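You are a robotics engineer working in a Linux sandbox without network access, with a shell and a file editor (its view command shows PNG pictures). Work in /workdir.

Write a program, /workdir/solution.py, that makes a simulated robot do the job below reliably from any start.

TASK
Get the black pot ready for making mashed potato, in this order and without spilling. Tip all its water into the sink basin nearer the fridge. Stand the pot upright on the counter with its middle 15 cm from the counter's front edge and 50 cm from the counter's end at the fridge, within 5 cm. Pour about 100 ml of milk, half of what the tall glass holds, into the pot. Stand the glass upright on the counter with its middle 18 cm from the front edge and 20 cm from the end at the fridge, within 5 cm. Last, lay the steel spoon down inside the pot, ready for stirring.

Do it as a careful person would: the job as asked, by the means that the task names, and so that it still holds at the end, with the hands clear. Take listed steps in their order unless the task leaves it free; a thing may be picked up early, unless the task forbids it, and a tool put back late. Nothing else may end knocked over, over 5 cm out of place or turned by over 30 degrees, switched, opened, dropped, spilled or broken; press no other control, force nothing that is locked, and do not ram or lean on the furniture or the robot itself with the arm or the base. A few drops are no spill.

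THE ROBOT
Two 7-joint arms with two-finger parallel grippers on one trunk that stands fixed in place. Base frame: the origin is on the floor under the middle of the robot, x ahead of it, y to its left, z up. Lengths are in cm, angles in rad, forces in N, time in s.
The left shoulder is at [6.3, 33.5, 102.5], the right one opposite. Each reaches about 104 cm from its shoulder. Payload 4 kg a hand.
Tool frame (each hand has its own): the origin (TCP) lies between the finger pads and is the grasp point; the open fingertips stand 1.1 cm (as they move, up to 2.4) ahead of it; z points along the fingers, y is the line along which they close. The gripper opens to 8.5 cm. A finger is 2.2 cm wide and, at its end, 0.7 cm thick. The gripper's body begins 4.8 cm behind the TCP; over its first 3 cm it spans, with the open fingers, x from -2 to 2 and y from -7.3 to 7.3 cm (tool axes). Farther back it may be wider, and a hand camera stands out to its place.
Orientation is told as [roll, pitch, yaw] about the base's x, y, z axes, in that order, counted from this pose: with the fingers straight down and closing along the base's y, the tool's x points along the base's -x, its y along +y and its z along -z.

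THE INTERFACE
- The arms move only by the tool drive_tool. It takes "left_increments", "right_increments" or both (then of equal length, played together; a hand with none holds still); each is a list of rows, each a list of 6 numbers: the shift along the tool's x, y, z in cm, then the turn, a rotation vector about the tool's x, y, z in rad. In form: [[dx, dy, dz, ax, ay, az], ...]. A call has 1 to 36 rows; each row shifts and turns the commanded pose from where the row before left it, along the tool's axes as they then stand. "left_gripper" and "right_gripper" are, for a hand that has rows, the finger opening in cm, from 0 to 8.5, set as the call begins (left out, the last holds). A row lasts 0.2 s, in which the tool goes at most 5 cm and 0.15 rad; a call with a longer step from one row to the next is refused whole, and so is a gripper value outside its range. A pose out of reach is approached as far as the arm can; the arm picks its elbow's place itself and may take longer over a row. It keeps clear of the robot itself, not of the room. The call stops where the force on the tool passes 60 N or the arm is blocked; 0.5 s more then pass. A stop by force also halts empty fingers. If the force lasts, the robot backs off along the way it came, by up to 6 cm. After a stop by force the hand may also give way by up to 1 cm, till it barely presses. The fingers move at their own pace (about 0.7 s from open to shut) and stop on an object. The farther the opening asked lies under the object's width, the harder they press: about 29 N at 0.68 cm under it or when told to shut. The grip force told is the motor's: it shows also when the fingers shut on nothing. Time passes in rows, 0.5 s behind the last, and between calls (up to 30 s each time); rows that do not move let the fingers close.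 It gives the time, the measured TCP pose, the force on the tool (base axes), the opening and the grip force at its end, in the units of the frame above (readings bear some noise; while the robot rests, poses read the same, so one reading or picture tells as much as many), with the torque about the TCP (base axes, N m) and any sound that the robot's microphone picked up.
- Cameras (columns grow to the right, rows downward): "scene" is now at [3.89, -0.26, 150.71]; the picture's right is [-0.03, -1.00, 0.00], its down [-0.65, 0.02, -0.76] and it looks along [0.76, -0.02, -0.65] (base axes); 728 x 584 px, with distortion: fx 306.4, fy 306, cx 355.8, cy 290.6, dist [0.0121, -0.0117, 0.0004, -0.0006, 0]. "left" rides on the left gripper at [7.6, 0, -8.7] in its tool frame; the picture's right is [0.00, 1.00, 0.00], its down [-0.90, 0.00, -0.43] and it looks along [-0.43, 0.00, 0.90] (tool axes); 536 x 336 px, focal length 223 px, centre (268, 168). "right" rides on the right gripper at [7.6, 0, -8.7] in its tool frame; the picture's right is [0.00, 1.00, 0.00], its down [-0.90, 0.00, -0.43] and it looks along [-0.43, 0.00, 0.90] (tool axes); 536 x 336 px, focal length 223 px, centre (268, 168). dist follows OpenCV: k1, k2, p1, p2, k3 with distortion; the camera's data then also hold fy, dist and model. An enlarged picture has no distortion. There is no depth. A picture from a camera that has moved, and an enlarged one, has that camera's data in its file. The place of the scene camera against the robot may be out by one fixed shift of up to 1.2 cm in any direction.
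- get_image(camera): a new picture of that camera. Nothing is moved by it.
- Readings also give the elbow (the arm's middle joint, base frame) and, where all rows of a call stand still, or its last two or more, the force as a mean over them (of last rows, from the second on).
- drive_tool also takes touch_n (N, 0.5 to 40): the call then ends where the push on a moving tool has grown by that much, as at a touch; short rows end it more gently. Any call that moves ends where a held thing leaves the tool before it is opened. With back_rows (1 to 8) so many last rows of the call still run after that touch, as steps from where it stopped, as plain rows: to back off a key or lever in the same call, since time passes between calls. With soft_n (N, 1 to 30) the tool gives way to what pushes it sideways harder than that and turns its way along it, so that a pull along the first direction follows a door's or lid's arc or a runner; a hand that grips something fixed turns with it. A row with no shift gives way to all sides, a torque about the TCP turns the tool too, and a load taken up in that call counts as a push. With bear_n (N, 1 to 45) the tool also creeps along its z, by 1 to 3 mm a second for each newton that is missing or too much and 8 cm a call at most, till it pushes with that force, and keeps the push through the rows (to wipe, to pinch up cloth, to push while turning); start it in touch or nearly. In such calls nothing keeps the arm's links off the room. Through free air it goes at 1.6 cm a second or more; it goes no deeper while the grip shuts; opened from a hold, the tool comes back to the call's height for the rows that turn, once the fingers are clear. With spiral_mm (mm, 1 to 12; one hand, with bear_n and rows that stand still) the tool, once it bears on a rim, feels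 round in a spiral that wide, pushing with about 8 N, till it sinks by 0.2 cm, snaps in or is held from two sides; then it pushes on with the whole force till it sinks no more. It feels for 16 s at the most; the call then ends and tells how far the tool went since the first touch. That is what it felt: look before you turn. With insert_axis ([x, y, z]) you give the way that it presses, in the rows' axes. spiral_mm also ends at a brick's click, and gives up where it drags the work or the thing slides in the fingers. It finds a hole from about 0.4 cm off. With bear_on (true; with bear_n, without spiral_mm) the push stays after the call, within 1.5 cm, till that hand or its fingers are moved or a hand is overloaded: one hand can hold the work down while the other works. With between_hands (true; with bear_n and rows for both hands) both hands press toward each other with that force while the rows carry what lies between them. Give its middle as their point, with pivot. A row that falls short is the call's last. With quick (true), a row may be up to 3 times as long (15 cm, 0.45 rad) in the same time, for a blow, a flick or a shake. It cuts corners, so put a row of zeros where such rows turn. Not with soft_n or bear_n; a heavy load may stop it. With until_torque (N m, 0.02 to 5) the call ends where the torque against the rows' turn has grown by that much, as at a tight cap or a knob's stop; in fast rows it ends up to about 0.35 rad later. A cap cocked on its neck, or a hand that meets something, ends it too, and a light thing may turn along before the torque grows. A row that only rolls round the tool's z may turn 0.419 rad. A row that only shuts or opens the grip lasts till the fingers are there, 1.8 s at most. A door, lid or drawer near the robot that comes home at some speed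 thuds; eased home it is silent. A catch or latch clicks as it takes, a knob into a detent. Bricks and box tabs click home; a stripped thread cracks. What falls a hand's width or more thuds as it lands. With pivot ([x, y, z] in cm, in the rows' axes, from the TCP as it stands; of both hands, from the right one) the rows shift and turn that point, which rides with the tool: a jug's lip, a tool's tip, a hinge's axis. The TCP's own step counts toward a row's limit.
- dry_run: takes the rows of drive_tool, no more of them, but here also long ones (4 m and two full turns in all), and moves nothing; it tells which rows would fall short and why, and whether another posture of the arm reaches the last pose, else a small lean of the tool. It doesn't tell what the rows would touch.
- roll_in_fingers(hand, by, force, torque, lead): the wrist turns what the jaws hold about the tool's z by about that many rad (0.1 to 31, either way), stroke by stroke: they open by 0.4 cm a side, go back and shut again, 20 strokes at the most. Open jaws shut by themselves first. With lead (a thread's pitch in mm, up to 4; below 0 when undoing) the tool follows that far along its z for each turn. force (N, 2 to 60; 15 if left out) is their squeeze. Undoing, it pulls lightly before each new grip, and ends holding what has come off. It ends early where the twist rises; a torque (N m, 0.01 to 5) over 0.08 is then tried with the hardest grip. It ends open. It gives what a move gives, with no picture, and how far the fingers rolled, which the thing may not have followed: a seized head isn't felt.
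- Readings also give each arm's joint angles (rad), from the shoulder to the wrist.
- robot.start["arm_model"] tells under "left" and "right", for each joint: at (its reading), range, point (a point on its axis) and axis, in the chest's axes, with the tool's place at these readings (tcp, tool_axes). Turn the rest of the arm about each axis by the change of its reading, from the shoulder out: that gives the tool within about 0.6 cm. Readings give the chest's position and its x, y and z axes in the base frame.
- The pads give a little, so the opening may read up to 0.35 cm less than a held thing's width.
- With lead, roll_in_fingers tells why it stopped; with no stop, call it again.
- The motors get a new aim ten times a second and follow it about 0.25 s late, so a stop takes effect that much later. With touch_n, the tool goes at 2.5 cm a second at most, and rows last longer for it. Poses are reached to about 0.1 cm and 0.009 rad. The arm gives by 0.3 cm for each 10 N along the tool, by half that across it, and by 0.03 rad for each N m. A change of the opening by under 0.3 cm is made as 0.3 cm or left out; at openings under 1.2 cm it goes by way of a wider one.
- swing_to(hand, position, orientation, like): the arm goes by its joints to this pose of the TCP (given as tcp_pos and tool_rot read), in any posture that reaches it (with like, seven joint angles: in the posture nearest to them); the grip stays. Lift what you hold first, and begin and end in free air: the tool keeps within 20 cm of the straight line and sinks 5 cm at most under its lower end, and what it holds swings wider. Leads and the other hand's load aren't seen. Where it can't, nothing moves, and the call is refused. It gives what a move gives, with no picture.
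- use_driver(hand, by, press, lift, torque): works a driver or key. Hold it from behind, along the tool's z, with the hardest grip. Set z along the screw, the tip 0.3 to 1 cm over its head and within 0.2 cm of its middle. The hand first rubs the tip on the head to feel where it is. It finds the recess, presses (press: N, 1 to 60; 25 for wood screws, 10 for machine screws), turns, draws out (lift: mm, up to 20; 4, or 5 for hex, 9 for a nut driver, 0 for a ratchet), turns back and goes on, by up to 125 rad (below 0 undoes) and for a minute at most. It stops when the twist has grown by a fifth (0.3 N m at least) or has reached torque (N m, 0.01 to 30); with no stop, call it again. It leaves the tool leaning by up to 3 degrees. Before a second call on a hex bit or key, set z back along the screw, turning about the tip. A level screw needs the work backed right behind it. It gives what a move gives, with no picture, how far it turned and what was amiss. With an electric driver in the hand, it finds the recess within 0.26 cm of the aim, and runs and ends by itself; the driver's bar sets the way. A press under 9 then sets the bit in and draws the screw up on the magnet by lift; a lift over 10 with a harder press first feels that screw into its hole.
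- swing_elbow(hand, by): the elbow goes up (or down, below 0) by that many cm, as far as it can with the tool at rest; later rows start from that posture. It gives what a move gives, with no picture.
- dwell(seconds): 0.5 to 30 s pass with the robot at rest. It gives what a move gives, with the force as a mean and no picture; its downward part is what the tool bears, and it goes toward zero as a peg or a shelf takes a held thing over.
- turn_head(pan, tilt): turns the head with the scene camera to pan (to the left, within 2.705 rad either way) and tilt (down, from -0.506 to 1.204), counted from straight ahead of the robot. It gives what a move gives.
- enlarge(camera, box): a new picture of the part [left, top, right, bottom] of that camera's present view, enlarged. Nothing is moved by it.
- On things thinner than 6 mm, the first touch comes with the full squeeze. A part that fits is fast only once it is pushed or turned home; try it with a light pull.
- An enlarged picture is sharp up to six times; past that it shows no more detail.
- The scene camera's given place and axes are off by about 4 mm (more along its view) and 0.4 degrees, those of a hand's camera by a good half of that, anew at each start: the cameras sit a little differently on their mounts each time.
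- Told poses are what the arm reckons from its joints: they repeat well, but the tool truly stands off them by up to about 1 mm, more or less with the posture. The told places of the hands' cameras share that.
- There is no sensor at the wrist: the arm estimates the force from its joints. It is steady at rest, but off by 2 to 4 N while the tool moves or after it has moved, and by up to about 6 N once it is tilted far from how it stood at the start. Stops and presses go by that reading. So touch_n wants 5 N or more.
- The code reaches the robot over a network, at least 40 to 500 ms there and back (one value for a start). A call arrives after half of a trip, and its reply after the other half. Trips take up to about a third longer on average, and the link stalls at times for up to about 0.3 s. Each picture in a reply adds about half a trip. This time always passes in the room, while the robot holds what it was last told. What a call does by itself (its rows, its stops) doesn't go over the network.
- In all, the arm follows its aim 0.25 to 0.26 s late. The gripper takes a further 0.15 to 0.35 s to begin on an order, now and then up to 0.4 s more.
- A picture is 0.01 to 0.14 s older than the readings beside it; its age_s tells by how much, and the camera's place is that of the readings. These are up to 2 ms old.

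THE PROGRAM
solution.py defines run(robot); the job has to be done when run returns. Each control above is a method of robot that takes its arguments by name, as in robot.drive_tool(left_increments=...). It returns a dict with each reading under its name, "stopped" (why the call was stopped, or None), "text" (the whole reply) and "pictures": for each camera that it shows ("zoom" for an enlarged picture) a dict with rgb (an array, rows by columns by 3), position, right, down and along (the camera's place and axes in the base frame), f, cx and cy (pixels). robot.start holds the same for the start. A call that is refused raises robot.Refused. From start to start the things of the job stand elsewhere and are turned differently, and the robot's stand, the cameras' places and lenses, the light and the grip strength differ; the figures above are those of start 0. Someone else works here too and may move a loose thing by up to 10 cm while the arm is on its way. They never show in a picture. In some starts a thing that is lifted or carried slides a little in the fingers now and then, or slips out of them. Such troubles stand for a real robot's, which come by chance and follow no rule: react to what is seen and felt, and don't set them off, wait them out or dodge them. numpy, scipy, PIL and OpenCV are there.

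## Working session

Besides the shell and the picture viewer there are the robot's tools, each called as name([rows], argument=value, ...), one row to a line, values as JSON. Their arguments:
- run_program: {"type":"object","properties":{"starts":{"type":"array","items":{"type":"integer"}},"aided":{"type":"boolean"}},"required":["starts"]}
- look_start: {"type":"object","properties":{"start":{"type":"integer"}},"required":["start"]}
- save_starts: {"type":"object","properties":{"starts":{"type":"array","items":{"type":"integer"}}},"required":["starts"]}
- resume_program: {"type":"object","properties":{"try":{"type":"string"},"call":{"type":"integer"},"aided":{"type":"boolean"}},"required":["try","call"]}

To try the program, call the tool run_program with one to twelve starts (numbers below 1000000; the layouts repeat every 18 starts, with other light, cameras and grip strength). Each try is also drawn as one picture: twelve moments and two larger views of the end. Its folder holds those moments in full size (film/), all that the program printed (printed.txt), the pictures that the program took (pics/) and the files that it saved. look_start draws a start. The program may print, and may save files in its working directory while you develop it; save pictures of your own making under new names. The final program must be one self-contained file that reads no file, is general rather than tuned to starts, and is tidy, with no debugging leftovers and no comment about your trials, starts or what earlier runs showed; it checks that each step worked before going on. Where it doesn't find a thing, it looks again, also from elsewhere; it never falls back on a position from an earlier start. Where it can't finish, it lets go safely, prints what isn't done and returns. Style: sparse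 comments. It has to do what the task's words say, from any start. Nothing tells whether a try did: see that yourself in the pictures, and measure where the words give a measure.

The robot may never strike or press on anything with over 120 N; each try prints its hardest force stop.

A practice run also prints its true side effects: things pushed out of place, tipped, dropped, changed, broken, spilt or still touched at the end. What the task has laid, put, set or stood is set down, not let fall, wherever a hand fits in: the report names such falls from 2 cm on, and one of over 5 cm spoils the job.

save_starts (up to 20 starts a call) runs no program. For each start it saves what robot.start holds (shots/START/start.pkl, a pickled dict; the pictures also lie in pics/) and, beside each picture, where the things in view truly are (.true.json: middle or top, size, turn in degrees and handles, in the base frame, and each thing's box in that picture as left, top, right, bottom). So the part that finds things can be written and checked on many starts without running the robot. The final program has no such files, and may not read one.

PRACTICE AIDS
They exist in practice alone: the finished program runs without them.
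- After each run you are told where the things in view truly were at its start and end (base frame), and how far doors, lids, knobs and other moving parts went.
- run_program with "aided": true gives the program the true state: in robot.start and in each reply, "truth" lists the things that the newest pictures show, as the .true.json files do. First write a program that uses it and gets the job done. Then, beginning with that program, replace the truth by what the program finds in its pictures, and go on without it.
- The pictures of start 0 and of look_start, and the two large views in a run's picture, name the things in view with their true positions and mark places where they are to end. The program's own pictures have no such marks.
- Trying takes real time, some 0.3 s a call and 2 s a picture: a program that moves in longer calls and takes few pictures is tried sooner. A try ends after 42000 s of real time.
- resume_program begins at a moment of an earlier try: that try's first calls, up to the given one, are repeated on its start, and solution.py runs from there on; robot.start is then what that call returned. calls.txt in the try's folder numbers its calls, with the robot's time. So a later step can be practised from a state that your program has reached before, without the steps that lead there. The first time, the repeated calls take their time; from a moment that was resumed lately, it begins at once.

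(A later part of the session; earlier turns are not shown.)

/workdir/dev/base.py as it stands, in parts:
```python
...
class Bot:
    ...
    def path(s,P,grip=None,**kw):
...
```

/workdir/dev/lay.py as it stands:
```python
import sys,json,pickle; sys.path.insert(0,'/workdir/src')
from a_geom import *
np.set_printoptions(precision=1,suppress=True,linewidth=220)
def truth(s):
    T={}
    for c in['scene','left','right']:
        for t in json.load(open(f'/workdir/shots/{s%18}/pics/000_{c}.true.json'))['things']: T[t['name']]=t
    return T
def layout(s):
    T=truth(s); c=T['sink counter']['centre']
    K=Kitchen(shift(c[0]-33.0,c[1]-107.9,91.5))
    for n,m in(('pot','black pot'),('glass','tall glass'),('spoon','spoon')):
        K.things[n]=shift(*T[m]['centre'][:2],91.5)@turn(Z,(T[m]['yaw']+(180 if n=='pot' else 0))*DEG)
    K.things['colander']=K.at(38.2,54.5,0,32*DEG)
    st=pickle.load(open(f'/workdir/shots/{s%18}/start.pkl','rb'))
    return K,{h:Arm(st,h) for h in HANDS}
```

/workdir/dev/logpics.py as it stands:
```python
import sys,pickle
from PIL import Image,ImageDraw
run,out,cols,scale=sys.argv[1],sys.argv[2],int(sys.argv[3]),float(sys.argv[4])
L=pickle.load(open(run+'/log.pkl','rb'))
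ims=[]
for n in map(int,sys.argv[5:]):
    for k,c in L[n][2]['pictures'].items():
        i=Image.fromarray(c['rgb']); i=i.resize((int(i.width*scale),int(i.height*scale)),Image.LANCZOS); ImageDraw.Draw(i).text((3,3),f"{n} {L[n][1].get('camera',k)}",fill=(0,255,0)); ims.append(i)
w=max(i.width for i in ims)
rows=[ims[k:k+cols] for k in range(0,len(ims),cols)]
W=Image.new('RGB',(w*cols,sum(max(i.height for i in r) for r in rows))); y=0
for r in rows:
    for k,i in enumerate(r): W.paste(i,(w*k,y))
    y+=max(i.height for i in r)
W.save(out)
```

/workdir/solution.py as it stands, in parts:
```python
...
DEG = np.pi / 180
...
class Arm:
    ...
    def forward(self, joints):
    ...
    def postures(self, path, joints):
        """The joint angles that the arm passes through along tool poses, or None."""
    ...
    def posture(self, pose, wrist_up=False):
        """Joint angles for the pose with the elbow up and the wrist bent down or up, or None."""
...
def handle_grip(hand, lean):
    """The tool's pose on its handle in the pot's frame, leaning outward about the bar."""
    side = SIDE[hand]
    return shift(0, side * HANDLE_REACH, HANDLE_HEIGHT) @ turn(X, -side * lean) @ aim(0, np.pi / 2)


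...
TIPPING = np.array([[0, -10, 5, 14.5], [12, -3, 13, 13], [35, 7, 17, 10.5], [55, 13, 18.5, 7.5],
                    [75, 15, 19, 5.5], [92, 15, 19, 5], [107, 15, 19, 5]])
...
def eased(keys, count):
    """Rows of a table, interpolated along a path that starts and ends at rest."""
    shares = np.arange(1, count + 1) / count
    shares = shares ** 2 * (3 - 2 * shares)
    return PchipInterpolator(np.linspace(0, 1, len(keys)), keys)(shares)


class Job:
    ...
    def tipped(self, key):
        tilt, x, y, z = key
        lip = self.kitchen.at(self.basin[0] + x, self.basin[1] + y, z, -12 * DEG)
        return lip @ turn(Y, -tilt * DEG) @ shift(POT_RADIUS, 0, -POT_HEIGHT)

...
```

```bash
cd /workdir; for s in 2 3 4 5; do ls -l --time-style=full-iso runs/007_start$s | awk '{print $7,$9}' | tr '\n' ' '; echo; ls -l --time-style=full-iso runs/007_start$s/pics | awk '{print substr($7,1,8),$9}' | grep png | sed -n '1p;10p;20p;30p;40p;$p' | tr '\n' ' '; echo; done; head -20 runs/007_start3/calls.txt; cut -c1-200 runs/007_start2/printed.txt | sed -n '20,50p'; grep -v "^      l" runs/007_start4/printed.txt | cut -c1-200 | sed -n '25,80p'
```

```text
  00:00:00.000000000 calls.txt 11:32:50.227753973 film 00:00:00.000000000 film.png 11:32:28.751753309 log.pkl 11:32:18.070498501 pics 11:32:28.751753309 printed.txt 11:31:47.449107684 solution.py 
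00:00:00 000_left.png 00:00:00 010_zoom.png 00:00:00 016_zoom.png 
  00:00:00.000000000 calls.txt 13:06:25.324738725 film 00:00:00.000000000 film.png 13:02:48.760732029 log.pkl 13:02:48.602724945 pics 13:02:48.760732029 printed.txt 11:31:46.451825476 solution.py 
00:00:00 000_left.png 00:00:00 010_zoom.png 00:00:00 039_left.png 00:00:00 070_left.png 00:00:00 095_zoom.png 00:00:00 149_zoom.png 
  00:00:00.000000000 calls.txt 11:38:35.131764637 film 00:00:00.000000000 film.png 11:38:05.979763735 log.pkl 11:37:41.927997443 pics 11:38:05.979763735 printed.txt 11:31:42.453498932 solution.py 
00:00:00 000_left.png 00:00:00 010_zoom.png 00:00:00 038_left.png 00:00:00 040_zoom.png 
  00:00:00.000000000 calls.txt 13:09:07.004743724 film 00:00:00.000000000 film.png 13:05:30.712737037 log.pkl 13:05:30.657559336 pics 13:05:30.712737037 printed.txt 11:31:48.059714564 solution.py 
00:00:00 000_left.png 00:00:00 011_zoom.png 00:00:00 040_left.png 00:00:00 070_left.png 00:00:00 096_zoom.png 00:00:00 150_zoom.png 
1 1.3 s turn_head
2 6.3 s drive_tool
3 6.6 s get_image
4 7.0 s get_image
5 7.5 s get_image
6 8.0 s enlarge
7 8.5 s enlarge
8 9.0 s enlarge
9 9.5 s enlarge
10 9.9 s enlarge
11 15.9 s drive_tool
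12 16.2 s get_image
13 16.8 s get_image
14 17.2 s enlarge
15 19.0 s drive_tool
16 21.5 s drive_tool
17 23.9 s drive_tool
18 26.2 s drive_tool
19 26.6 s get_image
20 30.1 s drive_tool
pot room 3.9087513795064277
11 drive_tool t 13.6 19 
      l [50.77, 20.26, 107.61] F [-0.2, -1.2, 0.1] w 3.04 0.0 q [0.09, 0.27, 0.01, 1.49, -0.3, 1.27, -0.3]
      r [60.58, -11.88, 107.36] F [0.4, 0.8, 1.3] w 3.04 0.0 q [0.13, 0.72, 0.06, 0.85, -0.55, 1.68, 0.18]
   TRUE colander [80.3, 1.5, 98.5] -148.0 0
12 get_image {'camera': 'left'}
13 get_image {'camera': 'right'}
14 enlarge {'camera': 'scene', 'box': [232, 218, 439, 383]}
   NOTE 3.52 times; it has an f, cx and cy of its own
15 drive_tool t 16.1 4 
      l [50.76, 20.28, 103.56] F [-0.8, -1.4, 0.1] w 3.04 0.1 q [0.08, 0.3, 0.0, 1.59, -0.32, 1.16, -0.26]
      r [60.6, -11.86, 103.37] F [0.4, 0.3, 0.9] w 3.04 0.0 q [0.13, 0.73, 0.05, 0.96, -0.55, 1.57, 0.24]
16 drive_tool t 18.2 7 
      l [51.1, 19.26, 100.32] F [0.1, -1.5, 1.3] w 3.04 0.0 q [0.1, 0.33, -0.01, 1.65, -0.33, 1.06, -0.26]
      r [60.11, -10.18, 100.29] F [0.3, -0.4, 1.2] w 3.04 0.1 q [0.16, 0.74, 0.04, 1.04, -0.55, 1.48, 0.26]
17 drive_tool t 20.4 5 
      l [51.14, 18.99, 100.42] F [1.3, -5.3, 2.1] w 1.49 29.9 q [0.1, 0.33, -0.01, 1.65, -0.33, 1.06, -0.26]
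      r [60.09, -10.06, 100.39] F [0.4, 1.9, 3.4] w 1.49 29.9 q [0.16, 0.74, 0.05, 1.04, -0.55, 1.48, 0.25]
18 drive_tool t 23.2 7 STOP stopped in row 7 (left hand): the held thing left the tool; the commanded pose is now the measured one
      l [51.15, 19.27, 103.83] F [-0.9, -1.6, 0.0] w 0.0 24.0 q [0.1, 0.3, -0.0, 1.57, -0.31, 1.16, -0.29]
      r [60.12, -10.31, 103.59] F [0.3, -0.7, -1.5] w 1.43 30.1 q [0.15, 0.72, 0.04, 0.96, -0.55, 1.56, 0.22]
   NOTE stopped in row 7 (left hand): the held thing left the tool; the commanded pose is now the measured one
   TRUE black pot [55.6, 3.7, 98.0] -162.0 7
Traceback (most recent call last):
  File "solution.py", line 779, in run
    _run(r)
    ~~~~^^^
  File "solution.py", line 742, in run
    job.empty_pot()
    ~~~~~~~~~~~~~^^
  File "solution.py", line 560, in empty_pot
14 enlarge {'camera': 'scene', 'box': [221, 243, 447, 424]}
   NOTE 3.21 times; it has an f, cx and cy of its own
15 drive_tool t 19.1 4 
      r [50.67, -11.86, 103.43] F [1.1, 0.3, 2.4] w 2.99 0.1 q [0.16, 0.48, 0.06, 1.4, -0.55, 1.4, 0.33]
16 drive_tool t 21.6 8 
      r [50.09, -10.17, 100.36] F [1.5, 0.3, 2.6] w 2.99 0.1 q [0.19, 0.5, 0.05, 1.47, -0.56, 1.3, 0.34]
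17 drive_tool t 24.0 5 
      r [50.05, -10.0, 100.47] F [0.7, 3.1, 4.1] w 1.48 42.8 q [0.2, 0.5, 0.05, 1.47, -0.57, 1.3, 0.33]
18 drive_tool t 26.2 7 
      r [50.01, -10.0, 103.46] F [-0.9, 4.4, -6.0] w 1.48 42.7 q [0.2, 0.48, 0.05, 1.41, -0.55, 1.38, 0.28]
   TRUE black pot [45.5, 4.5, 99.9] -163.0 0
19 get_image {'camera': 'left'}
20 drive_tool t 30.4 13 
      r [41.21, 9.98, 103.82] F [0.5, 3.5, -5.1] w 1.44 42.6 q [0.76, 0.32, 0.06, 1.64, -0.46, 0.81, -0.67]
   TRUE black pot [44.4, 25.1, 100.2] 168.0 2
21 drive_tool t 34.9 18 
      r [56.96, 22.29, 107.04] F [-0.5, 3.7, -3.9] w 1.48 42.6 q [1.14, 0.62, 0.4, 1.23, -0.02, 0.58, -0.94]
   TRUE black pot [62.3, 37.0, 104.1] 167.0 36
22 get_image {'camera': 'left'}
   TRUE black pot [62.3, 37.0, 104.1] 168.0 36
23 drive_tool t 42.6 32 
      r [58.85, 25.57, 108.5] F [-2.7, 2.2, -3.8] w 1.48 43.2 q [1.7, 1.05, 1.26, 1.45, 0.17, 0.06, -1.34]
   TRUE black pot [65.7, 39.9, 107.4] 168.0 75
24 drive_tool t 52.8 24 
      r [52.17, 27.02, 108.86] F [-1.7, 4.7, -3.0] w 1.48 42.6 q [1.42, 0.98, 0.32, 1.55, 2.14, 1.24, -2.65]
   TRUE black pot [59.0, 41.4, 109.8] -12.0 107
26 get_image {'camera': 'left'}
27 get_image {'camera': 'right'}
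28 enlarge {'camera': 'scene', 'box': [8, 100, 343, 368]}
   NOTE 2.15 times; it has an f, cx and cy of its own
29 drive_tool t 66.4 32 
      r [41.09, 9.95, 104.28] F [0.8, 3.8, -2.9] w 1.48 43.3 q [0.12, 0.44, -0.86, 1.62, 0.13, 0.75, -1.15]
   TRUE black pot [44.4, 25.1, 100.5] 168.0 1
30 get_image {'camera': 'left'}
31 get_image {'camera': 'right'}
   TRUE black pot [44.4, 25.1, 100.6] 167.0 1
32 enlarge {'camera': 'scene', 'box': [429, 228, 526, 305]}
   NOTE 7.52 times; it has an f, cx and cy of its own
   TRUE black pot [44.4, 25.1, 100.5] 167.0 1
stand 2.9282282723200552 [14. 50.] 12.0
33 drive_tool t 72.8 17 
      r [48.29, -17.95, 103.43] F [-0.7, 4.6, -4.0] w 1.48 42.7 q [-0.68, 0.68, -1.19, 1.51, 0.11, 1.24, -0.21]
   NOTE the right upper arm leant on something, up to 19 N
   TRUE black pot [45.2, -2.8, 99.7] -168.0 2
34 drive_tool t 74.7 5 
      r [49.24, -17.87, 101.43] F [-1.2, 1.3, -3.3] w 1.48 43.2 q [-0.65, 0.71, -1.16, 1.52, 0.13, 1.2, -0.2]
   NOTE the right upper arm leant on something, up to 22 N
   TRUE black pot [46.1, -2.8, 97.6] -168.0 2
35 drive_tool t 77.1 11 STOP stopped in row 8 (left hand): the force on the tool changed by as much as was asked; the commanded pose now lies on the row's line, as far along as the tool got
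      r [49.25, -17.74, 100.81] F [-0.4, -3.0, -4.6] w 1.48 42.6 q [-0.64, 0.71, -1.15, 1.53, 0.13, 1.18, -0.2]
   NOTE the right upper arm leant on something, up to 44 N
   NOTE hardest press of base, trunk or arm so far: 43 N
   NOTE stopped in row 8 (left hand): the force on the tool changed by as much as was asked; the commanded pose now lies on the row's line, as far along as the tool got
   TRUE black pot [46.0, -2.7, 96.9] -168.0 0
36 drive_tool t 80.1 5 
      r [49.28, -17.72, 101.05] F [-0.4, 0.2, 0.2] w 2.99 0.0 q [-0.64, 0.71, -1.15, 1.53, 0.13, 1.19, -0.19]
```

```bash
cd /workdir; for s in 3 5; do echo "=== $s"; grep -v "enlarge\|get_image\|times; it has\|NOTE stopped" runs/007_start$s/printed.txt | cut -c1-150 | sed 's/drive_tool //; s/stopped in row/row/; s/: the force on the tool changed.*//; s/  */ /g' | tr '\n' '|' | sed 's/|\([0-9]\+ \)/\n\1/g' | sed -n '5,200p' | cut -c1-330; done
```

```text
=== 3
16 t 21.5 8 | l [41.15, 24.24, 100.28] F [-0.4, -0.6, 0.0] w 2.97 0.1 q [-0.11, 0.11, -0.11, 1.95, -0.34, 1.02, -0.12]| r [50.01, -5.25, 100.17] F [0.4, -1.1, 1.6] w 3.03 0.0 q [0.29, 0.52, -0.12, 1.38, -0.29, 1.24, -0.0]
17 t 23.9 5 | l [41.2, 24.0, 100.37] F [1.3, -5.1, 1.0] w 1.47 45.1 q [-0.11, 0.11, -0.11, 1.95, -0.34, 1.02, -0.14]| r [49.94, -4.99, 100.37] F [-0.6, 3.9, 2.8] w 1.47 44.8 q [0.3, 0.51, -0.12, 1.37, -0.3, 1.24, -0.02]
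18 t 26.2 7 | l [41.11, 24.08, 103.4] F [1.9, -6.2, -8.2] w 1.47 44.5 q [-0.11, 0.08, -0.1, 1.87, -0.32, 1.12, -0.18]| r [49.89, -4.92, 103.31] F [-1.3, 4.4, -5.2] w 1.47 44.4 q [0.3, 0.5, -0.12, 1.3, -0.29, 1.32, -0.04]| TRUE black pot [45.5, 9.6, 99.8] -163.0 0
20 t 30.1 13 | l [47.48, 44.74, 103.85] F [-1.7, -7.5, -6.7] w 1.44 44.5 q [-0.45, 0.44, 0.01, 1.37, -0.25, 1.54, 0.7]| r [41.15, 15.02, 103.6] F [3.2, 5.7, -5.7] w 1.44 44.9 q [0.86, 0.49, -0.0, 1.29, -0.17, 1.07, -1.02]| TRUE black pot [44.4, 29.9, 100.2] 168.0 1
21 t 34.6 18 | l [63.28, 57.03, 106.98] F [-3.3, -5.5, -7.4] w 1.44 44.7 q [-0.77, 0.66, -0.12, 1.06, -0.61, 1.35, 1.1]| r [56.98, 27.29, 106.81] F [3.4, 5.1, -6.2] w 1.47 44.9 q [1.11, 0.85, 0.26, 0.7, 0.23, 1.06, -1.16]| TRUE black pot [62.2, 41.7, 104.0] 168.0 36
23 t 42.4 32 | l [65.24, 60.4, 107.91] F [-1.0, -4.1, -5.3] w 1.44 44.6 q [-1.17, 0.8, -0.47, 1.42, -1.17, 1.08, 1.97]| r [58.79, 30.64, 107.84] F [0.6, 5.6, -4.6] w 1.47 44.2 q [1.52, 1.05, 0.83, 1.0, 0.72, 0.67, -1.7]| TRUE black pot [65.3, 44.8, 106.9] 168.0 75
24 t 48.1 24 | l [58.6, 61.83, 108.38] F [-1.6, -3.5, -2.7] w 1.47 44.2 q [-1.41, 1.11, -0.69, 1.58, -1.37, 1.31, 2.63]| r [52.12, 32.03, 108.28] F [-0.2, 4.8, -4.3] w 1.47 45.0 q [1.76, 1.44, 1.28, 1.12, 0.96, 0.72, -2.18]| TRUE black pot [58.6, 46.2, 109.3] -12.0 107| TRUE black pot [58.6, 46.2, 109.3] -13.0 106
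29 t 61.6 32 | l [47.51, 44.71, 103.88] F [-1.6, -5.7, -4.6] w 1.44 44.5 q [-0.47, 0.44, -0.03, 1.37, -0.24, 1.53, 0.68]| r [41.15, 14.98, 103.81] F [1.1, 4.8, -3.4] w 1.47 44.7 q [0.86, 0.49, -0.0, 1.29, -0.17, 1.07, -1.02]| TRUE black pot [44.3, 29.8, 100.3] 168.0 0| TRUE black pot [44.3, 29.9, 100.2] 168.0 0|stand 0.348718072
33 t 69.4 15 | l [49.87, 19.32, 103.01] F [-0.8, -6.3, -3.9] w 1.44 45.0 q [-0.01, 0.42, -0.16, 1.43, -0.25, 1.36, 0.22]| r [40.44, -9.57, 102.95] F [1.7, 7.0, -3.1] w 1.47 45.0 q [0.47, 0.12, 0.06, 1.85, -0.31, 0.97, -0.58]| TRUE black pot [45.2, 4.9, 99.4] 162.0 1
34 t 71.3 5 | l [50.84, 19.3, 100.99] F [-1.5, -8.5, -4.5] w 1.44 44.9 q [-0.01, 0.46, -0.16, 1.44, -0.25, 1.32, 0.24]| r [41.45, -9.61, 101.0] F [2.4, 6.1, -4.2] w 1.47 44.9 q [0.46, 0.16, 0.06, 1.86, -0.33, 0.92, -0.54]| TRUE black pot [46.2, 4.8, 97.4] 162.0 1
35 t 74.0 11 STOP row 9 (left hand)| l [50.84, 19.24, 100.43] F [-0.9, -1.8, -0.9] w 1.44 44.9 q [-0.01, 0.47, -0.16, 1.44, -0.25, 1.31, 0.24]| r [41.46, -9.65, 100.39] F [2.2, 2.3, -1.2] w 1.44 44.6 q [0.45, 0.17, 0.06, 1.88, -0.34, 0.9, -0.52]| TRUE black pot [46.1, 4.8, 96.8] 162.0 0
36 t 76.3 5 | l [50.84, 19.24, 100.43] F [0.1, -0.4, -0.3] w 3.0 0.2 q [-0.01, 0.47, -0.16, 1.44, -0.25, 1.31, 0.24]| r [41.35, -9.77, 100.39] F [0.6, -0.3, -0.8] w 3.0 0.0 q [0.45, 0.17, 0.06, 1.87, -0.33, 0.91, -0.53]
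37 t 78.1 4 | l [51.23, 20.31, 103.77] F [-0.4, 1.0, -1.2] w 3.0 0.1 q [-0.03, 0.45, -0.16, 1.36, -0.25, 1.41, 0.23]| r [40.96, -10.82, 103.72] F [1.8, -0.7, -0.3] w 3.0 0.0 q [0.44, 0.12, 0.07, 1.82, -0.31, 1.02, -0.55]
38 t 79.7 4 | l [48.28, 20.3, 107.79] F [-0.8, -0.9, -1.4] w 3.0 0.1 q [-0.04, 0.36, -0.16, 1.37, -0.26, 1.49, 0.21]| r [38.02, -10.8, 107.73] F [0.2, 0.6, 0.8] w 3.0 0.0 q [0.46, 0.02, 0.05, 1.79, -0.27, 1.12, -0.63]
39 t 85.3 21 | l [34.11, 31.15, 125.93] F [-0.5, -0.4, 0.1] w 3.0 0.1 q [-0.39, -0.4, 0.35, 1.88, -0.82, 1.49, 1.41]| r [30.03, -37.17, 132.78] F [1.1, 1.3, 0.2] w 3.0 0.1 q [0.44, -0.7, 0.39, 1.61, 0.0, 1.35, 0.32]
40 swing_to t 88.3 0 | r [30.1, -37.11, 132.79] F [-1.0, 0.4, 0.5] w 3.0 0.1 q [-0.3, -0.52, 0.36, 1.61, -0.53, 1.51, 0.9]
41 t 91.1 5 | l [34.1, 31.14, 125.93] F [-0.6, -0.5, 0.2] w 8.52 0.0 q [-0.39, -0.4, 0.35, 1.88, -0.82, 1.49, 1.41]| r [30.09, -37.09, 132.78] F [-0.9, 0.3, 0.5] w 8.52 0.1 q [-0.29, -0.52, 0.36, 1.61, -0.53, 1.51, 0.89]|glass room 1.248718072962049 4.0
45 swing_to t 101.1 0 | l [45.77, 13.35, 126.18] F [-1.8, -0.3, 0.9] w 8.52 0.0 q [1.06, -0.18, -0.05, 2.15, -1.56, -1.06, 1.21]
46 t 104.6 13 | l [47.05, -20.25, 109.04] F [-0.4, -1.3, 1.9] w 8.52 0.0 q [1.33, 0.81, -0.09, 1.35, -1.61, -1.42, 1.0]
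49 t 108.4 9 | l [47.07, -20.25, 95.25] F [-1.3, 1.4, 6.6] w 8.52 0.1 q [1.34, 1.02, -0.07, 1.41, -1.56, -1.4, 0.72]
52 t 111.9 8 | l [53.89, -19.8, 95.15] F [-2.9, -0.7, 6.0] w 8.52 0.1 q [1.24, 1.04, -0.04, 1.35, -1.5, -1.3, 0.77]
53 t 114.3 5 | l [54.05, -19.8, 95.13] F [-3.1, -1.2, 7.1] w 6.15 42.3 q [1.24, 1.04, -0.04, 1.35, -1.5, -1.3, 0.77]| TRUE tall glass [54.6, -19.7, 99.0] -140.0 0| TRUE tall glass [54.7, -19.7, 99.0] -140.0 0
56 t 118.7 13 | l [53.96, -19.74, 107.95] F [-1.6, 0.2, -3.2] w 6.12 41.3 q [1.23, 0.84, -0.06, 1.31, -1.55, -1.31, 1.01]| TRUE tall glass [54.5, -19.7, 111.9] -140.0 1
57 t 124.0 22 | l [46.55, 4.72, 107.95] F [-1.2, -0.6, -2.6] w 6.12 41.7 q [1.14, 0.35, -0.06, 2.36, -1.22, -1.24, 0.42]| TRUE tall glass [47.1, 4.7, 111.9] -149.0 1|tilt 70.54797854820347
62 t 132.2 20 | l [47.02, 9.64, 103.88] F [-1.0, -1.0, -2.6] w 6.12 41.3 q [1.14, 0.36, 0.05, 2.45, -1.18, -1.14, 1.42]| TRUE tall glass [47.3, 6.1, 105.6] -174.0 62
63 t 135.4 12 | l [47.07, 9.96, 103.19] F [-1.5, -0.6, -2.2] w 6.12 41.2 q [1.17, 0.41, 0.06, 2.44, -1.22, -1.18, 1.54]| TRUE tall glass [47.3, 6.2, 104.4] -177.0 70
67 t 147.4 22 | l [46.63, 4.73, 107.94] F [-1.4, 0.1, -3.1] w 6.12 41.0 q [1.14, 0.36, -0.06, 2.36, -1.21, -1.24, 0.41]| TRUE tall glass [47.2, 4.7, 111.9] -149.0 1|tilt 74.9562124084158
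72 t 155.6 20 | l [47.08, 9.81, 103.25] F [-0.8, 0.0, -2.7] w 6.12 41.1 q [1.16, 0.4, 0.06, 2.45, -1.2, -1.17, 1.47]| TRUE tall glass [47.3, 6.1, 104.7] -176.0 66
73 t 158.8 12 | l [47.11, 10.14, 103.47] F [-0.9, -0.2, -3.2] w 6.12 40.6 q [1.18, 0.41, 0.07, 2.43, -1.25, -1.18, 1.63]| TRUE tall glass [47.3, 6.3, 104.4] -179.0 75
77 t 170.9 22 | l [46.66, 4.72, 107.95] F [-1.2, -0.8, -2.4] w 6.12 40.7 q [1.14, 0.36, -0.05, 2.36, -1.21, -1.24, 0.42]| TRUE tall glass [47.2, 4.7, 111.9] -149.0 1|stand room 2.0 -28.0 [18. 20.]
82 t 180.8 28 | l [49.71, -27.72, 107.83] F [-0.9, -0.4, -2.4] w 6.12 40.8 q [1.17, 0.69, -0.08, 1.65, -1.03, -0.9, 0.71]| TRUE tall glass [50.2, -28.0, 111.7] -172.0 1
83 t 184.3 13 | l [49.8, -27.76, 95.86] F [-1.0, -1.1, -2.3] w 6.12 40.5 q [1.18, 0.92, -0.07, 1.69, -0.87, -1.05, 0.44]| TRUE tall glass [50.3, -28.0, 99.8] -172.0 1
84 t 186.8 10 STOP row 9 (left hand)| l [49.84, -27.81, 95.18] F [-0.4, -0.7, 0.0] w 6.12 41.0 q [1.16, 0.92, -0.09, 1.68, -0.87, -1.05, 0.46]| TRUE tall glass [50.4, -28.1, 99.1] -172.0 0
85 t 189.3 5 | l [49.8, -27.77, 95.23] F [-0.4, 0.1, 4.2] w 8.52 0.1 q [1.16, 0.93, -0.09, 1.69, -0.86, -1.06, 0.45]| TRUE tall glass [50.4, -28.1, 99.0] -173.0 0
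86 t 191.7 8 | l [43.85, -24.51, 95.24] F [3.1, -1.5, 7.7] w 8.52 0.1 q [1.24, 0.88, -0.11, 1.86, -0.92, -1.19, 0.38]
89 t 195.3 9 | l [43.57, -24.49, 108.97] F [-0.4, -0.5, 0.3] w 8.52 0.0 q [1.24, 0.59, -0.12, 1.81, -1.09, -1.02, 0.68]
90 t 198.4 11 | l [45.81, 13.42, 126.13] F [-1.5, -0.4, 1.3] w 8.52 0.1 q [1.07, -0.18, -0.03, 2.16, -1.55, -1.06, 1.2]
91 swing_to t 206.4 0 | l [33.98, 31.7, 125.68] F [0.1, -0.7, -0.4] w 8.52 0.0 q [-0.02, -0.47, 0.53, 1.89, -0.7, 1.35, 1.29]|spoon room 2.9982556588853115
96 t 212.7 15 | r [50.35, -42.18, 111.18] F [0.6, -1.2, 1.1] w 2.61 0.1 q [-0.27, 0.34, -0.1, 1.23, 0.04, 1.57, 0.49]
98 t 215.0 5 | r [54.36, -42.13, 102.14] F [0.2, -0.7, 0.1] w 2.61 0.1 q [-0.25, 0.46, -0.1, 1.34, 0.04, 1.34, 0.46]
99 t 216.3 2 | r [54.36, -42.15, 99.18] F [-0.1, -0.1, 0.2] w 2.61 0.1 q [-0.25, 0.48, -0.1, 1.41, 0.05, 1.26, 0.46]
102 t 219.1 5 | r [54.37, -42.13, 95.17] F [-0.3, -1.0, 2.7] w 2.61 0.1 q [-0.25, 0.52, -0.1, 1.48, 0.05, 1.14, 0.46]
103 t 222.5 12 STOP row 12 (right hand)| r [54.37, -42.12, 93.93] F [0.5, -1.7, 2.6] w 2.61 0.2 q [-0.25, 0.53, -0.1, 1.51, 0.05, 1.11, 0.46]|touch at -0.16249999999999432
104 t 223.5 1 | r [54.37, -42.1, 94.15] F [0.8, -1.1, 0.7] w 2.61 0.0 q [-0.25, 0.52, -0.1, 1.5, 0.05, 1.11, 0.46]
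105 t 225.9 5 | r [54.36, -42.11, 94.13] F [0.8, -1.2, 0.7] w 0.84 44.7 q [-0.25, 0.53, -0.1, 1.5, 0.05, 1.11, 0.46]| TRUE spoon [53.8, -42.3, 92.4] -163.0 0
106 t 227.8 5 | r [54.39, -42.13, 97.08] F [-0.1, -0.8, -0.5] w 0.84 44.8 q [-0.25, 0.5, -0.1, 1.45, 0.05, 1.2, 0.46]| TRUE spoon [53.8, -42.4, 95.3] -163.0 0
108 t 229.9 3 | r [54.32, -42.12, 102.12] F [1.8, -1.6, -0.9] w 0.84 44.5 q [-0.25, 0.46, -0.1, 1.34, 0.04, 1.34, 0.46]| TRUE spoon [53.8, -42.4, 100.4] -163.0 0
109 t 232.0 6 | r [50.32, -42.18, 111.06] F [1.4, -1.0, -0.6] w 0.84 44.3 q [-0.27, 0.34, -0.1, 1.24, 0.03, 1.56, 0.49]| TRUE spoon [49.8, -42.4, 109.3] -163.0 0
110 t 238.0 24 | r [46.58, 5.02, 111.44] F [-0.9, -1.9, 0.2] w 0.84 44.5 q [0.65, 0.64, -0.27, 0.75, 0.17, 1.76, -0.32]| TRUE spoon [46.1, 4.7, 109.7] -151.0 0
114 t 243.0 13 | r [46.68, 5.01, 95.45] F [-0.3, -0.4, 0.1] w 0.84 44.9 q [0.61, 0.68, -0.26, 1.21, 0.17, 1.27, -0.35]| TRUE spoon [46.2, 4.7, 93.7] -152.0 0
115 t 246.0 14 STOP row 11 (right hand)| r [46.65, 5.06, 94.52] F [-1.1, -0.5, 0.5] w 0.84 44.5 q [0.61, 0.68, -0.26, 1.23, 0.18, 1.25, -0.35]| TRUE spoon [46.1, 4.8, 92.8] -152.0 1|touch at 0.0
116 t 247.0 1 | r [46.65, 5.08, 94.74] F [-1.0, -0.2, -0.6] w 0.84 44.6 q [0.61, 0.68, -0.26, 1.23, 0.17, 1.25, -0.35]| TRUE spoon [46.1, 4.8, 93.0] -152.0 1
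117 t 249.3 5 | r [46.66, 5.07, 94.74] F [-0.4, -0.6, -0.3] w 2.64 0.0 q [0.61, 0.68, -0.26, 1.23, 0.18, 1.25, -0.35]| TRUE spoon [46.2, 4.8, 92.8] -151.0 0
118 t 251.9 9 | r [46.6, 5.01, 111.53] F [1.2, 0.9, 0.5] w 2.64 0.1 q [0.65, 0.64, -0.26, 0.75, 0.16, 1.76, -0.3]
120 t 258.9 25 | r [30.05, -37.16, 132.66] F [1.7, 1.0, -0.4] w 2.64 0.0 q [-0.02, -0.59, 0.4, 1.62, -0.36, 1.42, 0.72]| |
=== 5
16 t 21.3 4 | l [45.78, 20.23, 103.54] F [1.4, -0.9, 1.4] w 2.95 0.1 q [0.02, 0.19, -0.08, 1.74, -0.3, 1.12, -0.28]| r [55.58, -11.88, 103.27] F [-1.0, -1.0, 4.4] w 2.99 0.1 q [0.11, 0.6, -0.01, 1.2, -0.51, 1.46, 0.27]
17 t 23.8 8 | l [46.14, 19.16, 100.32] F [-0.6, 0.1, 1.9] w 2.95 0.1 q [0.04, 0.23, -0.09, 1.79, -0.31, 1.01, -0.28]| r [55.11, -10.15, 100.26] F [1.1, -1.0, 4.8] w 2.99 0.0 q [0.14, 0.62, -0.02, 1.27, -0.52, 1.37, 0.28]
18 t 26.4 5 | l [46.16, 19.04, 100.33] F [-0.8, -2.5, 4.8] w 1.48 35.5 q [0.05, 0.23, -0.09, 1.8, -0.32, 1.01, -0.29]| r [55.1, -10.1, 100.31] F [-0.1, 0.4, 6.8] w 1.48 35.5 q [0.14, 0.62, -0.02, 1.27, -0.52, 1.37, 0.27]
19 t 28.6 7 | l [46.06, 19.09, 103.37] F [2.7, -3.1, -4.5] w 1.48 36.5 q [0.05, 0.2, -0.09, 1.73, -0.3, 1.1, -0.33]| r [55.01, -10.04, 103.26] F [-1.3, 2.1, -4.5] w 1.48 35.9 q [0.14, 0.6, -0.02, 1.21, -0.51, 1.44, 0.23]| TRUE black pot [50.5, 4.6, 99.8] -163.0 0
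21 t 32.7 13 | l [52.5, 39.82, 103.87] F [-0.4, -6.4, -4.8] w 1.44 35.9 q [-0.35, 0.51, -0.04, 1.26, -0.26, 1.54, 0.55]| r [46.21, 9.97, 103.64] F [2.3, 2.9, -2.8] w 1.44 35.6 q [0.67, 0.41, 0.04, 1.51, -0.46, 0.87, -0.62]| TRUE black pot [49.4, 25.0, 100.2] 168.0 1
22 t 37.1 18 | l [68.27, 52.1, 107.08] F [-0.6, -2.8, -3.1] w 1.44 36.1 q [-0.67, 0.7, -0.17, 1.0, -0.56, 1.29, 0.97]| r [61.95, 22.26, 106.9] F [-1.2, -0.6, -4.8] w 1.44 36.0 q [1.01, 0.7, 0.33, 1.08, -0.04, 0.63, -0.86]| TRUE black pot [67.1, 36.8, 104.1] 168.0 36
24 t 45.0 32 | l [70.33, 55.46, 108.11] F [-0.6, -4.6, 0.1] w 1.48 35.9 q [-1.11, 0.83, -0.62, 1.43, -1.15, 0.9, 1.94]| r [63.85, 25.59, 108.29] F [-0.2, -2.0, -2.3] w 1.44 35.9 q [1.57, 1.06, 1.19, 1.35, 0.14, 0.05, -1.27]| TRUE black pot [70.4, 39.8, 107.3] 169.0 75
25 t 53.3 24 | l [63.68, 56.86, 108.58] F [-1.0, -5.7, -0.7] w 1.48 35.9 q [-1.37, 1.18, -0.88, 1.62, -1.38, 1.09, 2.71]| r [57.22, 27.03, 108.68] F [-1.2, -2.3, -0.4] w 1.48 36.1 q [1.76, 1.49, 1.44, 1.5, -1.32, -0.38, -0.02]| TRUE black pot [63.8, 41.2, 109.7] -13.0 107| TRUE black pot [63.8, 41.3, 109.7] -13.0 107
30 t 67.0 32 | l [52.6, 39.8, 104.09] F [-2.5, -4.2, -4.4] w 1.44 35.3 q [-0.36, 0.5, -0.07, 1.26, -0.24, 1.53, 0.53]| r [46.25, 9.94, 104.16] F [1.4, 5.0, -0.7] w 1.48 36.3 q [1.35, 0.6, 1.18, 1.53, -1.08, 1.23, -0.21]| TRUE black pot [49.4, 24.9, 100.6] 168.0 1|stand 3.0 [14. 50.] 12.0
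34 t 73.1 17 | l [47.13, 11.92, 103.28] F [3.4, -1.4, -2.4] w 1.44 35.8 q [0.19, 0.27, -0.14, 1.64, -0.26, 1.08, -0.43]| r [53.33, -18.02, 103.21] F [-4.3, 4.4, 0.8] w 1.48 35.6 q [0.55, 0.65, 1.02, 1.39, -0.96, 1.74, 0.67]| TRUE black pot [50.3, -3.0, 99.6] -168.0 1
35 t 74.9 5 | l [48.11, 11.9, 101.25] F [0.7, -0.8, -3.4] w 1.44 35.6 q [0.18, 0.31, -0.14, 1.65, -0.26, 1.03, -0.4]| r [54.23, -18.02, 101.24] F [-3.4, 1.4, 1.6] w 1.44 35.9 q [0.54, 0.69, 1.0, 1.39, -0.98, 1.71, 0.69]| TRUE black pot [51.2, -3.0, 97.6] -168.0 1
36 t 77.6 11 STOP row 9 (right hand)| l [48.15, 11.87, 100.49] F [0.8, -2.3, -2.9] w 1.44 35.5 q [0.18, 0.32, -0.14, 1.67, -0.27, 1.01, -0.4]| r [54.29, -18.04, 100.44] F [-1.6, 0.5, -0.4] w 1.48 35.2 q [0.53, 0.7, 0.99, 1.4, -0.99, 1.69, 0.7]| TRUE black pot [51.2, -3.0, 96.9] -168.0 0
37 t 80.7 5 | l [48.23, 11.84, 100.4] F [0.3, 1.1, 2.0] w 2.99 0.1 q [0.18, 0.32, -0.14, 1.67, -0.28, 1.01, -0.4]| r [54.24, -18.0, 100.49] F [-0.9, -3.6, 3.9] w 2.99 0.1 q [0.53, 0.7, 0.98, 1.4, -0.98, 1.7, 0.69]| TRUE black pot [51.2, -3.1, 96.8] -168.0 0
38 t 82.3 4 | l [47.7, 13.06, 103.87] F [-1.1, 0.7, 2.1] w 2.99 0.0 q [0.16, 0.28, -0.13, 1.61, -0.26, 1.12, -0.4]| r [54.66, -19.73, 103.57] F [-1.5, -0.5, 3.1] w 2.99 0.1 q [0.48, 0.67, 0.98, 1.32, -0.96, 1.76, 0.67]
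39 t 84.0 4 | l [44.63, 13.01, 107.82] F [-0.2, -0.3, 1.1] w 2.99 0.0 q [0.17, 0.18, -0.14, 1.6, -0.26, 1.22, -0.44]| r [51.57, -19.74, 107.5] F [0.6, -1.7, 4.1] w 2.99 0.0 q [0.54, 0.57, 1.03, 1.36, -0.9, 1.8, 0.64]
40 t 89.8 22 | l [33.97, 31.53, 125.71] F [0.0, -0.9, 2.1] w 2.99 0.1 q [-0.07, -0.46, 0.51, 1.89, -0.71, 1.37, 1.31]| r [29.97, -37.12, 132.75] F [-0.7, -3.9, 4.1] w 2.99 0.0 q [0.41, -0.69, 0.39, 1.61, -0.03, 1.35, 0.35]
41 swing_to t 92.6 0 | r [30.0, -37.07, 132.73] F [-2.6, -3.3, 2.1] w 2.99 0.1 q [-0.3, -0.52, 0.36, 1.61, -0.53, 1.52, 0.9]
42 t 95.2 5 | l [33.96, 31.53, 125.71] F [-0.8, -1.4, 2.7] w 8.5 0.1 q [-0.07, -0.46, 0.51, 1.89, -0.71, 1.37, 1.31]| r [30.0, -37.07, 132.72] F [-2.6, -3.4, 2.1] w 8.5 0.0 q [-0.3, -0.52, 0.36, 1.61, -0.53, 1.51, 0.89]|glass room 3.9494115841422417 -36.0
46 swing_to t 105.0 0 | l [45.68, 13.4, 126.08] F [0.4, -0.3, 2.4] w 8.5 0.0 q [1.07, -0.18, -0.04, 2.16, -1.55, -1.07, 1.19]
47 t 108.2 11 | l [39.04, -23.84, 108.98] F [0.5, -0.2, 4.0] w 8.5 0.0 q [1.22, 0.52, -0.19, 1.97, -0.95, -1.02, 0.6]
50 t 111.9 9 | l [39.0, -23.79, 95.04] F [0.4, -2.4, 3.0] w 8.5 0.1 q [1.24, 0.85, -0.16, 2.03, -0.77, -1.28, 0.28]
53 t 115.2 7 | l [43.74, -27.76, 94.8] F [-12.0, 7.3, 4.4] w 8.5 0.1 q [1.18, 0.88, -0.13, 1.85, -0.74, -1.11, 0.36]
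54 t 117.7 5 | l [43.84, -27.85, 94.83] F [-10.8, 3.8, 4.7] w 5.83 35.5 q [1.18, 0.88, -0.13, 1.84, -0.75, -1.11, 0.37]| TRUE tall glass [45.0, -28.8, 99.0] -43.0 0
57 t 122.3 14 | l [44.71, -27.92, 107.97] F [0.5, -0.2, -1.6] w 5.83 35.3 q [1.16, 0.62, -0.14, 1.79, -0.87, -0.9, 0.61]| TRUE tall glass [45.7, -28.8, 112.2] -43.0 2
58 t 127.6 22 | l [51.72, -3.13, 108.02] F [-0.4, 0.4, -2.9] w 5.83 35.3 q [1.12, 0.48, -0.03, 2.08, -1.22, -1.15, 0.56]| TRUE tall glass [53.0, -3.3, 112.3] -12.0 1| TRUE tall glass [53.0, -3.4, 112.2] -12.0 1|tilt 70.54797854820347
63 t 135.8 20 | l [52.12, 1.78, 103.91] F [1.3, -1.0, -1.6] w 5.83 35.9 q [1.15, 0.48, 0.09, 2.17, -1.23, -1.05, 1.57]| TRUE tall glass [53.1, -2.3, 105.6] -16.0 62
64 t 139.1 12 | l [52.18, 2.05, 103.22] F [2.7, 1.4, -2.2] w 5.83 35.1 q [1.17, 0.52, 0.11, 2.15, -1.27, -1.08, 1.71]| TRUE tall glass [53.1, -2.2, 104.3] -13.0 70
68 t 151.2 22 | l [51.75, -3.13, 107.94] F [0.5, -0.1, 0.6] w 5.83 35.5 q [1.13, 0.48, -0.02, 2.08, -1.22, -1.15, 0.56]| TRUE tall glass [53.1, -3.3, 112.2] -12.0 1|tilt 74.9562124084158
73 t 159.4 20 | l [52.22, 1.96, 103.26] F [0.9, -1.2, -1.2] w 5.83 34.5 q [1.14, 0.51, 0.09, 2.16, -1.24, -1.07, 1.64]| TRUE tall glass [53.1, -2.2, 104.7] -15.0 66
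74 t 162.7 12 | l [52.18, 2.24, 103.52] F [2.8, -0.9, -0.8] w 5.83 35.2 q [1.17, 0.52, 0.1, 2.14, -1.29, -1.1, 1.79]| TRUE tall glass [53.1, -2.1, 104.3] -12.0 75
78 t 174.8 22 | l [51.81, -3.15, 107.96] F [1.0, 0.7, -1.0] w 5.83 35.2 q [1.11, 0.49, -0.03, 2.07, -1.22, -1.16, 0.56]| TRUE tall glass [53.1, -3.3, 112.2] -12.0 1| TRUE tall glass [53.1, -3.3, 112.2] -12.0 2|stand room 2.0 -20.0 [18. 20.]
83 t 184.3 25 | l [54.74, -32.76, 107.9] F [0.8, 0.4, -0.9] w 5.83 35.5 q [1.18, 0.87, -0.08, 1.25, -1.3, -0.92, 1.02]| TRUE tall glass [56.0, -33.3, 112.1] -27.0 1
84 t 187.6 12 | l [54.78, -32.76, 95.96] F [0.6, -1.0, -1.8] w 5.83 35.4 q [1.2, 1.05, -0.04, 1.3, -1.16, -0.98, 0.74]| TRUE tall glass [56.0, -33.3, 100.2] -27.0 1
85 t 190.5 11 STOP row 10 (left hand)| l [54.75, -32.77, 95.18] F [1.9, -0.6, 1.2] w 5.83 35.2 q [1.2, 1.06, -0.04, 1.29, -1.16, -0.97, 0.74]| TRUE tall glass [56.0, -33.3, 99.4] -27.0 1
86 t 192.9 5 | l [54.77, -32.73, 95.27] F [2.4, -2.0, 5.4] w 8.5 0.2 q [1.2, 1.06, -0.04, 1.29, -1.16, -0.98, 0.74]| TRUE tall glass [56.1, -33.3, 99.0] -27.0 0
87 t 195.4 8 | l [48.35, -30.3, 95.26] F [5.1, -1.0, 6.5] w 8.5 0.1 q [1.28, 1.0, -0.05, 1.48, -1.17, -1.09, 0.64]
90 t 199.1 9 | l [48.14, -30.4, 109.04] F [0.9, -1.0, 2.4] w 8.5 0.0 q [1.27, 0.77, -0.08, 1.42, -1.32, -1.03, 0.95]
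91 t 203.2 12 | l [45.83, 13.42, 126.11] F [2.5, -0.3, 5.0] w 8.5 0.1 q [1.06, -0.18, -0.04, 2.16, -1.55, -1.06, 1.2]
92 swing_to t 212.0 0 | l [33.96, 31.74, 125.71] F [-0.3, -0.3, 3.6] w 8.5 0.0 q [-0.02, -0.47, 0.53, 1.89, -0.69, 1.35, 1.28]|spoon room 2.8442862244456095
97 t 217.9 13 | r [47.03, -48.85, 111.39] F [-1.8, -0.5, 2.2] w 2.63 0.1 q [-0.2, 0.25, 0.0, 1.38, 0.24, 1.47, 0.2]
99 t 220.2 5 | r [50.91, -48.83, 102.37] F [-0.4, 0.0, 4.1] w 2.63 0.0 q [-0.18, 0.38, 0.0, 1.48, 0.26, 1.24, 0.12]
100 t 221.4 2 | r [50.96, -48.88, 99.4] F [0.2, -1.6, 3.2] w 2.63 0.1 q [-0.18, 0.4, 0.01, 1.55, 0.26, 1.16, 0.1]
103 t 224.1 4 | r [50.89, -48.9, 95.33] F [0.1, 0.0, 2.5] w 2.63 0.0 q [-0.18, 0.44, 0.01, 1.63, 0.27, 1.04, 0.07]
104 t 227.2 12 STOP row 11 (right hand)| r [50.88, -48.89, 94.22] F [0.2, -0.5, 2.8] w 2.63 0.0 q [-0.18, 0.46, 0.02, 1.65, 0.28, 1.01, 0.06]|touch at -0.25
105 t 228.2 1 | r [50.89, -48.88, 94.44] F [0.7, 0.5, 0.5] w 2.63 0.1 q [-0.18, 0.46, 0.02, 1.64, 0.28, 1.01, 0.06]
106 t 230.7 5 | r [50.89, -48.88, 94.41] F [0.7, 0.6, 0.5] w 0.83 35.9 q [-0.18, 0.46, 0.02, 1.64, 0.28, 1.01, 0.06]| TRUE spoon [50.5, -49.3, 92.4] -179.0 12
107 t 232.5 5 | r [50.91, -48.9, 97.48] F [-0.9, -0.9, 0.3] w 0.83 35.6 q [-0.18, 0.42, 0.01, 1.59, 0.26, 1.1, 0.09]| TRUE spoon [50.5, -49.3, 95.5] -179.0 12| TRUE spoon [50.5, -49.3, 95.4] -179.0 12
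109 t 234.7 4 | r [50.95, -48.84, 102.48] F [-0.2, 0.7, -0.9] w 0.83 35.8 q [-0.18, 0.38, 0.01, 1.48, 0.25, 1.24, 0.13]| TRUE spoon [50.5, -49.3, 100.5] -179.0 12
110 t 236.7 6 | r [46.9, -48.89, 111.47] F [1.5, -0.6, 0.1] w 0.83 35.7 q [-0.19, 0.25, 0.01, 1.38, 0.24, 1.47, 0.2]| TRUE spoon [46.5, -49.4, 109.5] -179.0 12
111 t 242.7 24 | r [51.44, -2.36, 111.86] F [-1.4, -2.0, 0.7] w 0.83 35.1 q [0.65, 0.71, -0.18, 0.63, 0.35, 1.92, -0.44]| TRUE spoon [51.1, -2.9, 109.8] -165.0 12| TRUE spoon [51.1, -2.9, 109.9] -165.0 12| TRUE spoon [51.1, -3.0, 109.9] -165.0 12
115 t 247.6 12 | r [51.37, -2.39, 95.83] F [-1.4, 1.0, 1.5] w 0.83 35.9 q [0.61, 0.72, -0.21, 1.13, 0.35, 1.44, -0.59]| TRUE spoon [51.0, -2.9, 93.8] -165.0 12
116 t 250.7 14 STOP row 11 (right hand)| r [51.42, -2.36, 94.8] F [-1.0, -0.8, 1.8] w 0.83 36.1 q [0.61, 0.73, -0.21, 1.15, 0.35, 1.41, -0.6]| TRUE spoon [51.1, -2.9, 92.8] -165.0 12|touch at -0.047619047619051
117 t 251.7 1 | r [51.41, -2.35, 95.02] F [-1.1, -0.9, -0.1] w 0.83 35.9 q [0.61, 0.73, -0.21, 1.14, 0.35, 1.42, -0.59]| TRUE spoon [51.1, -2.9, 93.0] -165.0 12
118 t 254.0 5 | r [51.41, -2.34, 95.01] F [-1.1, -0.9, 0.4] w 2.56 0.1 q [0.61, 0.73, -0.21, 1.14, 0.35, 1.42, -0.59]| TRUE spoon [51.1, -2.9, 92.8] -165.0 17
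119 t 256.6 9 | r [51.41, -2.43, 111.89] F [-1.7, -1.8, 0.3] w 2.56 0.2 q [0.65, 0.71, -0.18, 0.64, 0.35, 1.92, -0.44]
121 t 262.9 24 | r [30.0, -37.23, 132.75] F [-0.9, -2.7, 3.7] w 2.56 0.1 q [-0.34, -0.51, 0.36, 1.61, -0.55, 1.53, 0.93]| |
```

```bash
cd /workdir; python dev/logpics.py runs/007_start5 /tmp/a.png 2 1 15 66 76 122; cat > dev/k8.py <<'E'
import sys; sys.path.insert(0,'/workdir/dev'); sys.path.insert(0,'/workdir')
import lay
from solution import *
np.set_printoptions(precision=2,suppress=True,linewidth=220)
class J: pass
for n in (1,2,4,3):
  K,A=lay.layout(n); j=J(); j.kitchen=K; j.basin=np.array([10.2,75.5])
  for h,lean in (('right',30),('right',19),('left',18)):
    a=A[h]; g=handle_grip(h,lean*DEG); T=lambda keys,c:[Job.tipped(j,k)@g for k in eased(keys,c)]
    for at in (2,3):
        q=a.posture(Job.tipped(j,TIPPING[at])@g); Q=a.postures(T(TIPPING[at:],40),q)
        if Q is None: print(n,h,lean,at,'fail'); continue
        Q=np.array(Q); print(n,h,lean,at,q,'->',Q[-1],'minq6 %.2f'%Q[:,5].min(),'elbow',a.forward(Q[-1])[1][3])
E
python dev/k8.py
```

```text
1 right 30 2 [ 0.85  0.68 -0.01  1.07  0.32  0.65 -1.08] -> [ 1.75  1.78  1.86  1.49  0.44 -0.02 -2.1 ] minq6 -0.06 elbow [-0.03  7.63 93.26]
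1 right 30 3 [ 0.93  0.74  0.    1.16  1.09  0.51 -1.64] -> [ 1.46  1.06  0.58  1.48  2.11  1.04 -2.75] minq6 0.44 elbow [ 10.74   3.57 122.74]
1 right 19 2 [ 0.91  0.8  -0.    0.79  0.43  1.   -1.15] -> [ 1.67  1.32  1.08  1.27  1.41  0.76 -2.49] minq6 0.60 elbow [  2.89   7.82 112.23]
1 right 19 3 [ 0.99  0.84  0.    0.91  0.95  0.84 -1.5 ] -> [ 1.49  1.15  0.62  1.27  1.76  1.08 -2.49] minq6 0.76 elbow [  9.63   5.46 119.15]
1 left 18 2 [-0.59  0.68  0.    1.01 -0.68  1.32  1.03] -> [-1.23  1.05 -0.58  1.63 -1.56  1.33  2.74] minq6 1.01 elbow [ 17.63  67.49 123.57]
1 left 18 3 [-0.68  0.7   0.    1.19 -1.07  1.15  1.48] -> [-1.1   0.99 -0.36  1.63 -1.67  1.49  2.73] minq6 1.10 elbow [ 21.33  64.58 125.66]
2 right 30 2 [ 0.79  0.78 -0.01  0.89  0.23  0.72 -0.94] -> [ 1.63  1.78  1.89  1.4   0.24 -0.03 -1.94] minq6 -0.07 elbow [ 4.88  8.04 93.13]
2 right 30 3 [ 0.86  0.82 -0.    1.    0.93  0.5  -1.44] -> [ 1.51  1.21  0.92  1.39  2.04  0.78 -2.92] minq6 0.27 elbow [  9.09   6.4  116.97]
2 right 19 2 [ 0.85  0.92 -0.    0.54  0.36  1.09 -1.03] -> [ 1.59  1.41  1.23  1.18  1.28  0.63 -2.45] minq6 0.52 elbow [  5.99   8.65 108.61]
2 right 19 3 [ 0.93  0.93 -0.    0.72  0.86  0.85 -1.34] -> [ 1.45  1.22  0.75  1.17  1.69  0.94 -2.5 ] minq6 0.69 elbow [ 11.39   6.36 116.37]
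2 left 18 2 [-0.55  0.81  0.    0.76 -0.66  1.39  0.92] -> [-1.19  1.13 -0.69  1.49 -1.53  1.2   2.69] minq6 0.95 elbow [ 19.59  68.42 120.7 ]
2 left 18 3 [-0.63  0.8   0.    1.   -1.04  1.15  1.36] -> [-1.06  1.05 -0.43  1.5  -1.68  1.39  2.68] minq6 1.06 elbow [ 23.37  65.01 123.58]
4 right 30 2 [ 0.92  0.6  -0.01  1.22  0.43  0.61 -1.22] -> [ 1.87  1.76  1.81  1.57  0.78  0.02 -2.39] minq6 -0.04 elbow [-4.95  6.77 94.13]
4 right 30 3 [ 1.    0.67  0.    1.29  1.2   0.55 -1.81] -> [ 1.48  1.    0.43  1.55  2.1   1.18 -2.68] minq6 0.54 elbow [  9.98   2.34 124.97]
4 right 19 2 [ 0.98  0.71 -0.    0.96  0.49  0.96 -1.26] -> [ 1.72  1.23  0.92  1.35  1.5   0.92 -2.49] minq6 0.68 elbow [  0.93   6.54 115.94]
4 right 19 3 [ 1.06  0.77  0.    1.05  1.03  0.85 -1.63] -> [ 1.54  1.11  0.51  1.34  1.77  1.2  -2.48] minq6 0.82 elbow [  7.77   4.69 121.1 ]
4 left 18 2 [-0.65  0.57  0.    1.2  -0.69  1.29  1.13] -> [-1.27  0.99 -0.48  1.74 -1.56  1.45  2.78] minq6 1.07 elbow [ 15.87  66.57 125.86]
4 left 18 3 [-0.74  0.61  0.    1.36 -1.09  1.16  1.58] -> [-1.16  0.95 -0.3   1.75 -1.64  1.59  2.78] minq6 1.15 elbow [ 19.16  64.37 127.25]
3 right 30 2 [ 0.97  0.7  -0.    1.03  0.43  0.71 -1.24] -> [ 1.84  1.53  1.5   1.37  1.23  0.35 -2.58] minq6 0.27 elbow [ -3.99   7.88 103.58]
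3 right 30 3 [ 1.05  0.78  0.    1.09  1.08  0.63 -1.68] -> [ 1.55  1.1   0.57  1.36  1.95  1.04 -2.58] minq6 0.59 elbow [  7.57   4.59 121.34]
3 right 19 2 [ 1.03  0.84 -0.    0.7   0.48  1.09 -1.24] -> [ 1.66  1.28  0.88  1.11  1.39  0.96 -2.3 ] minq6 0.79 elbow [  3.15   7.4  113.92]
3 right 19 3 [ 1.1   0.9   0.    0.79  0.95  0.96 -1.51] -> [ 1.55  1.2   0.57  1.1   1.64  1.14 -2.31] minq6 0.89 elbow [  7.67   6.29 117.48]
3 left 18 2 [-0.72  0.65  0.    1.06 -0.69  1.38  1.14] -> [-1.32  1.04 -0.51  1.59 -1.48  1.45  2.65] minq6 1.15 elbow [ 14.46  68.25 123.86]
3 left 18 3 [-0.8   0.69  0.    1.21 -1.06  1.25  1.55] -> [-1.22  1.   -0.33  1.59 -1.57  1.58  2.66] minq6 1.22 elbow [ 17.69  66.34 125.35]
```

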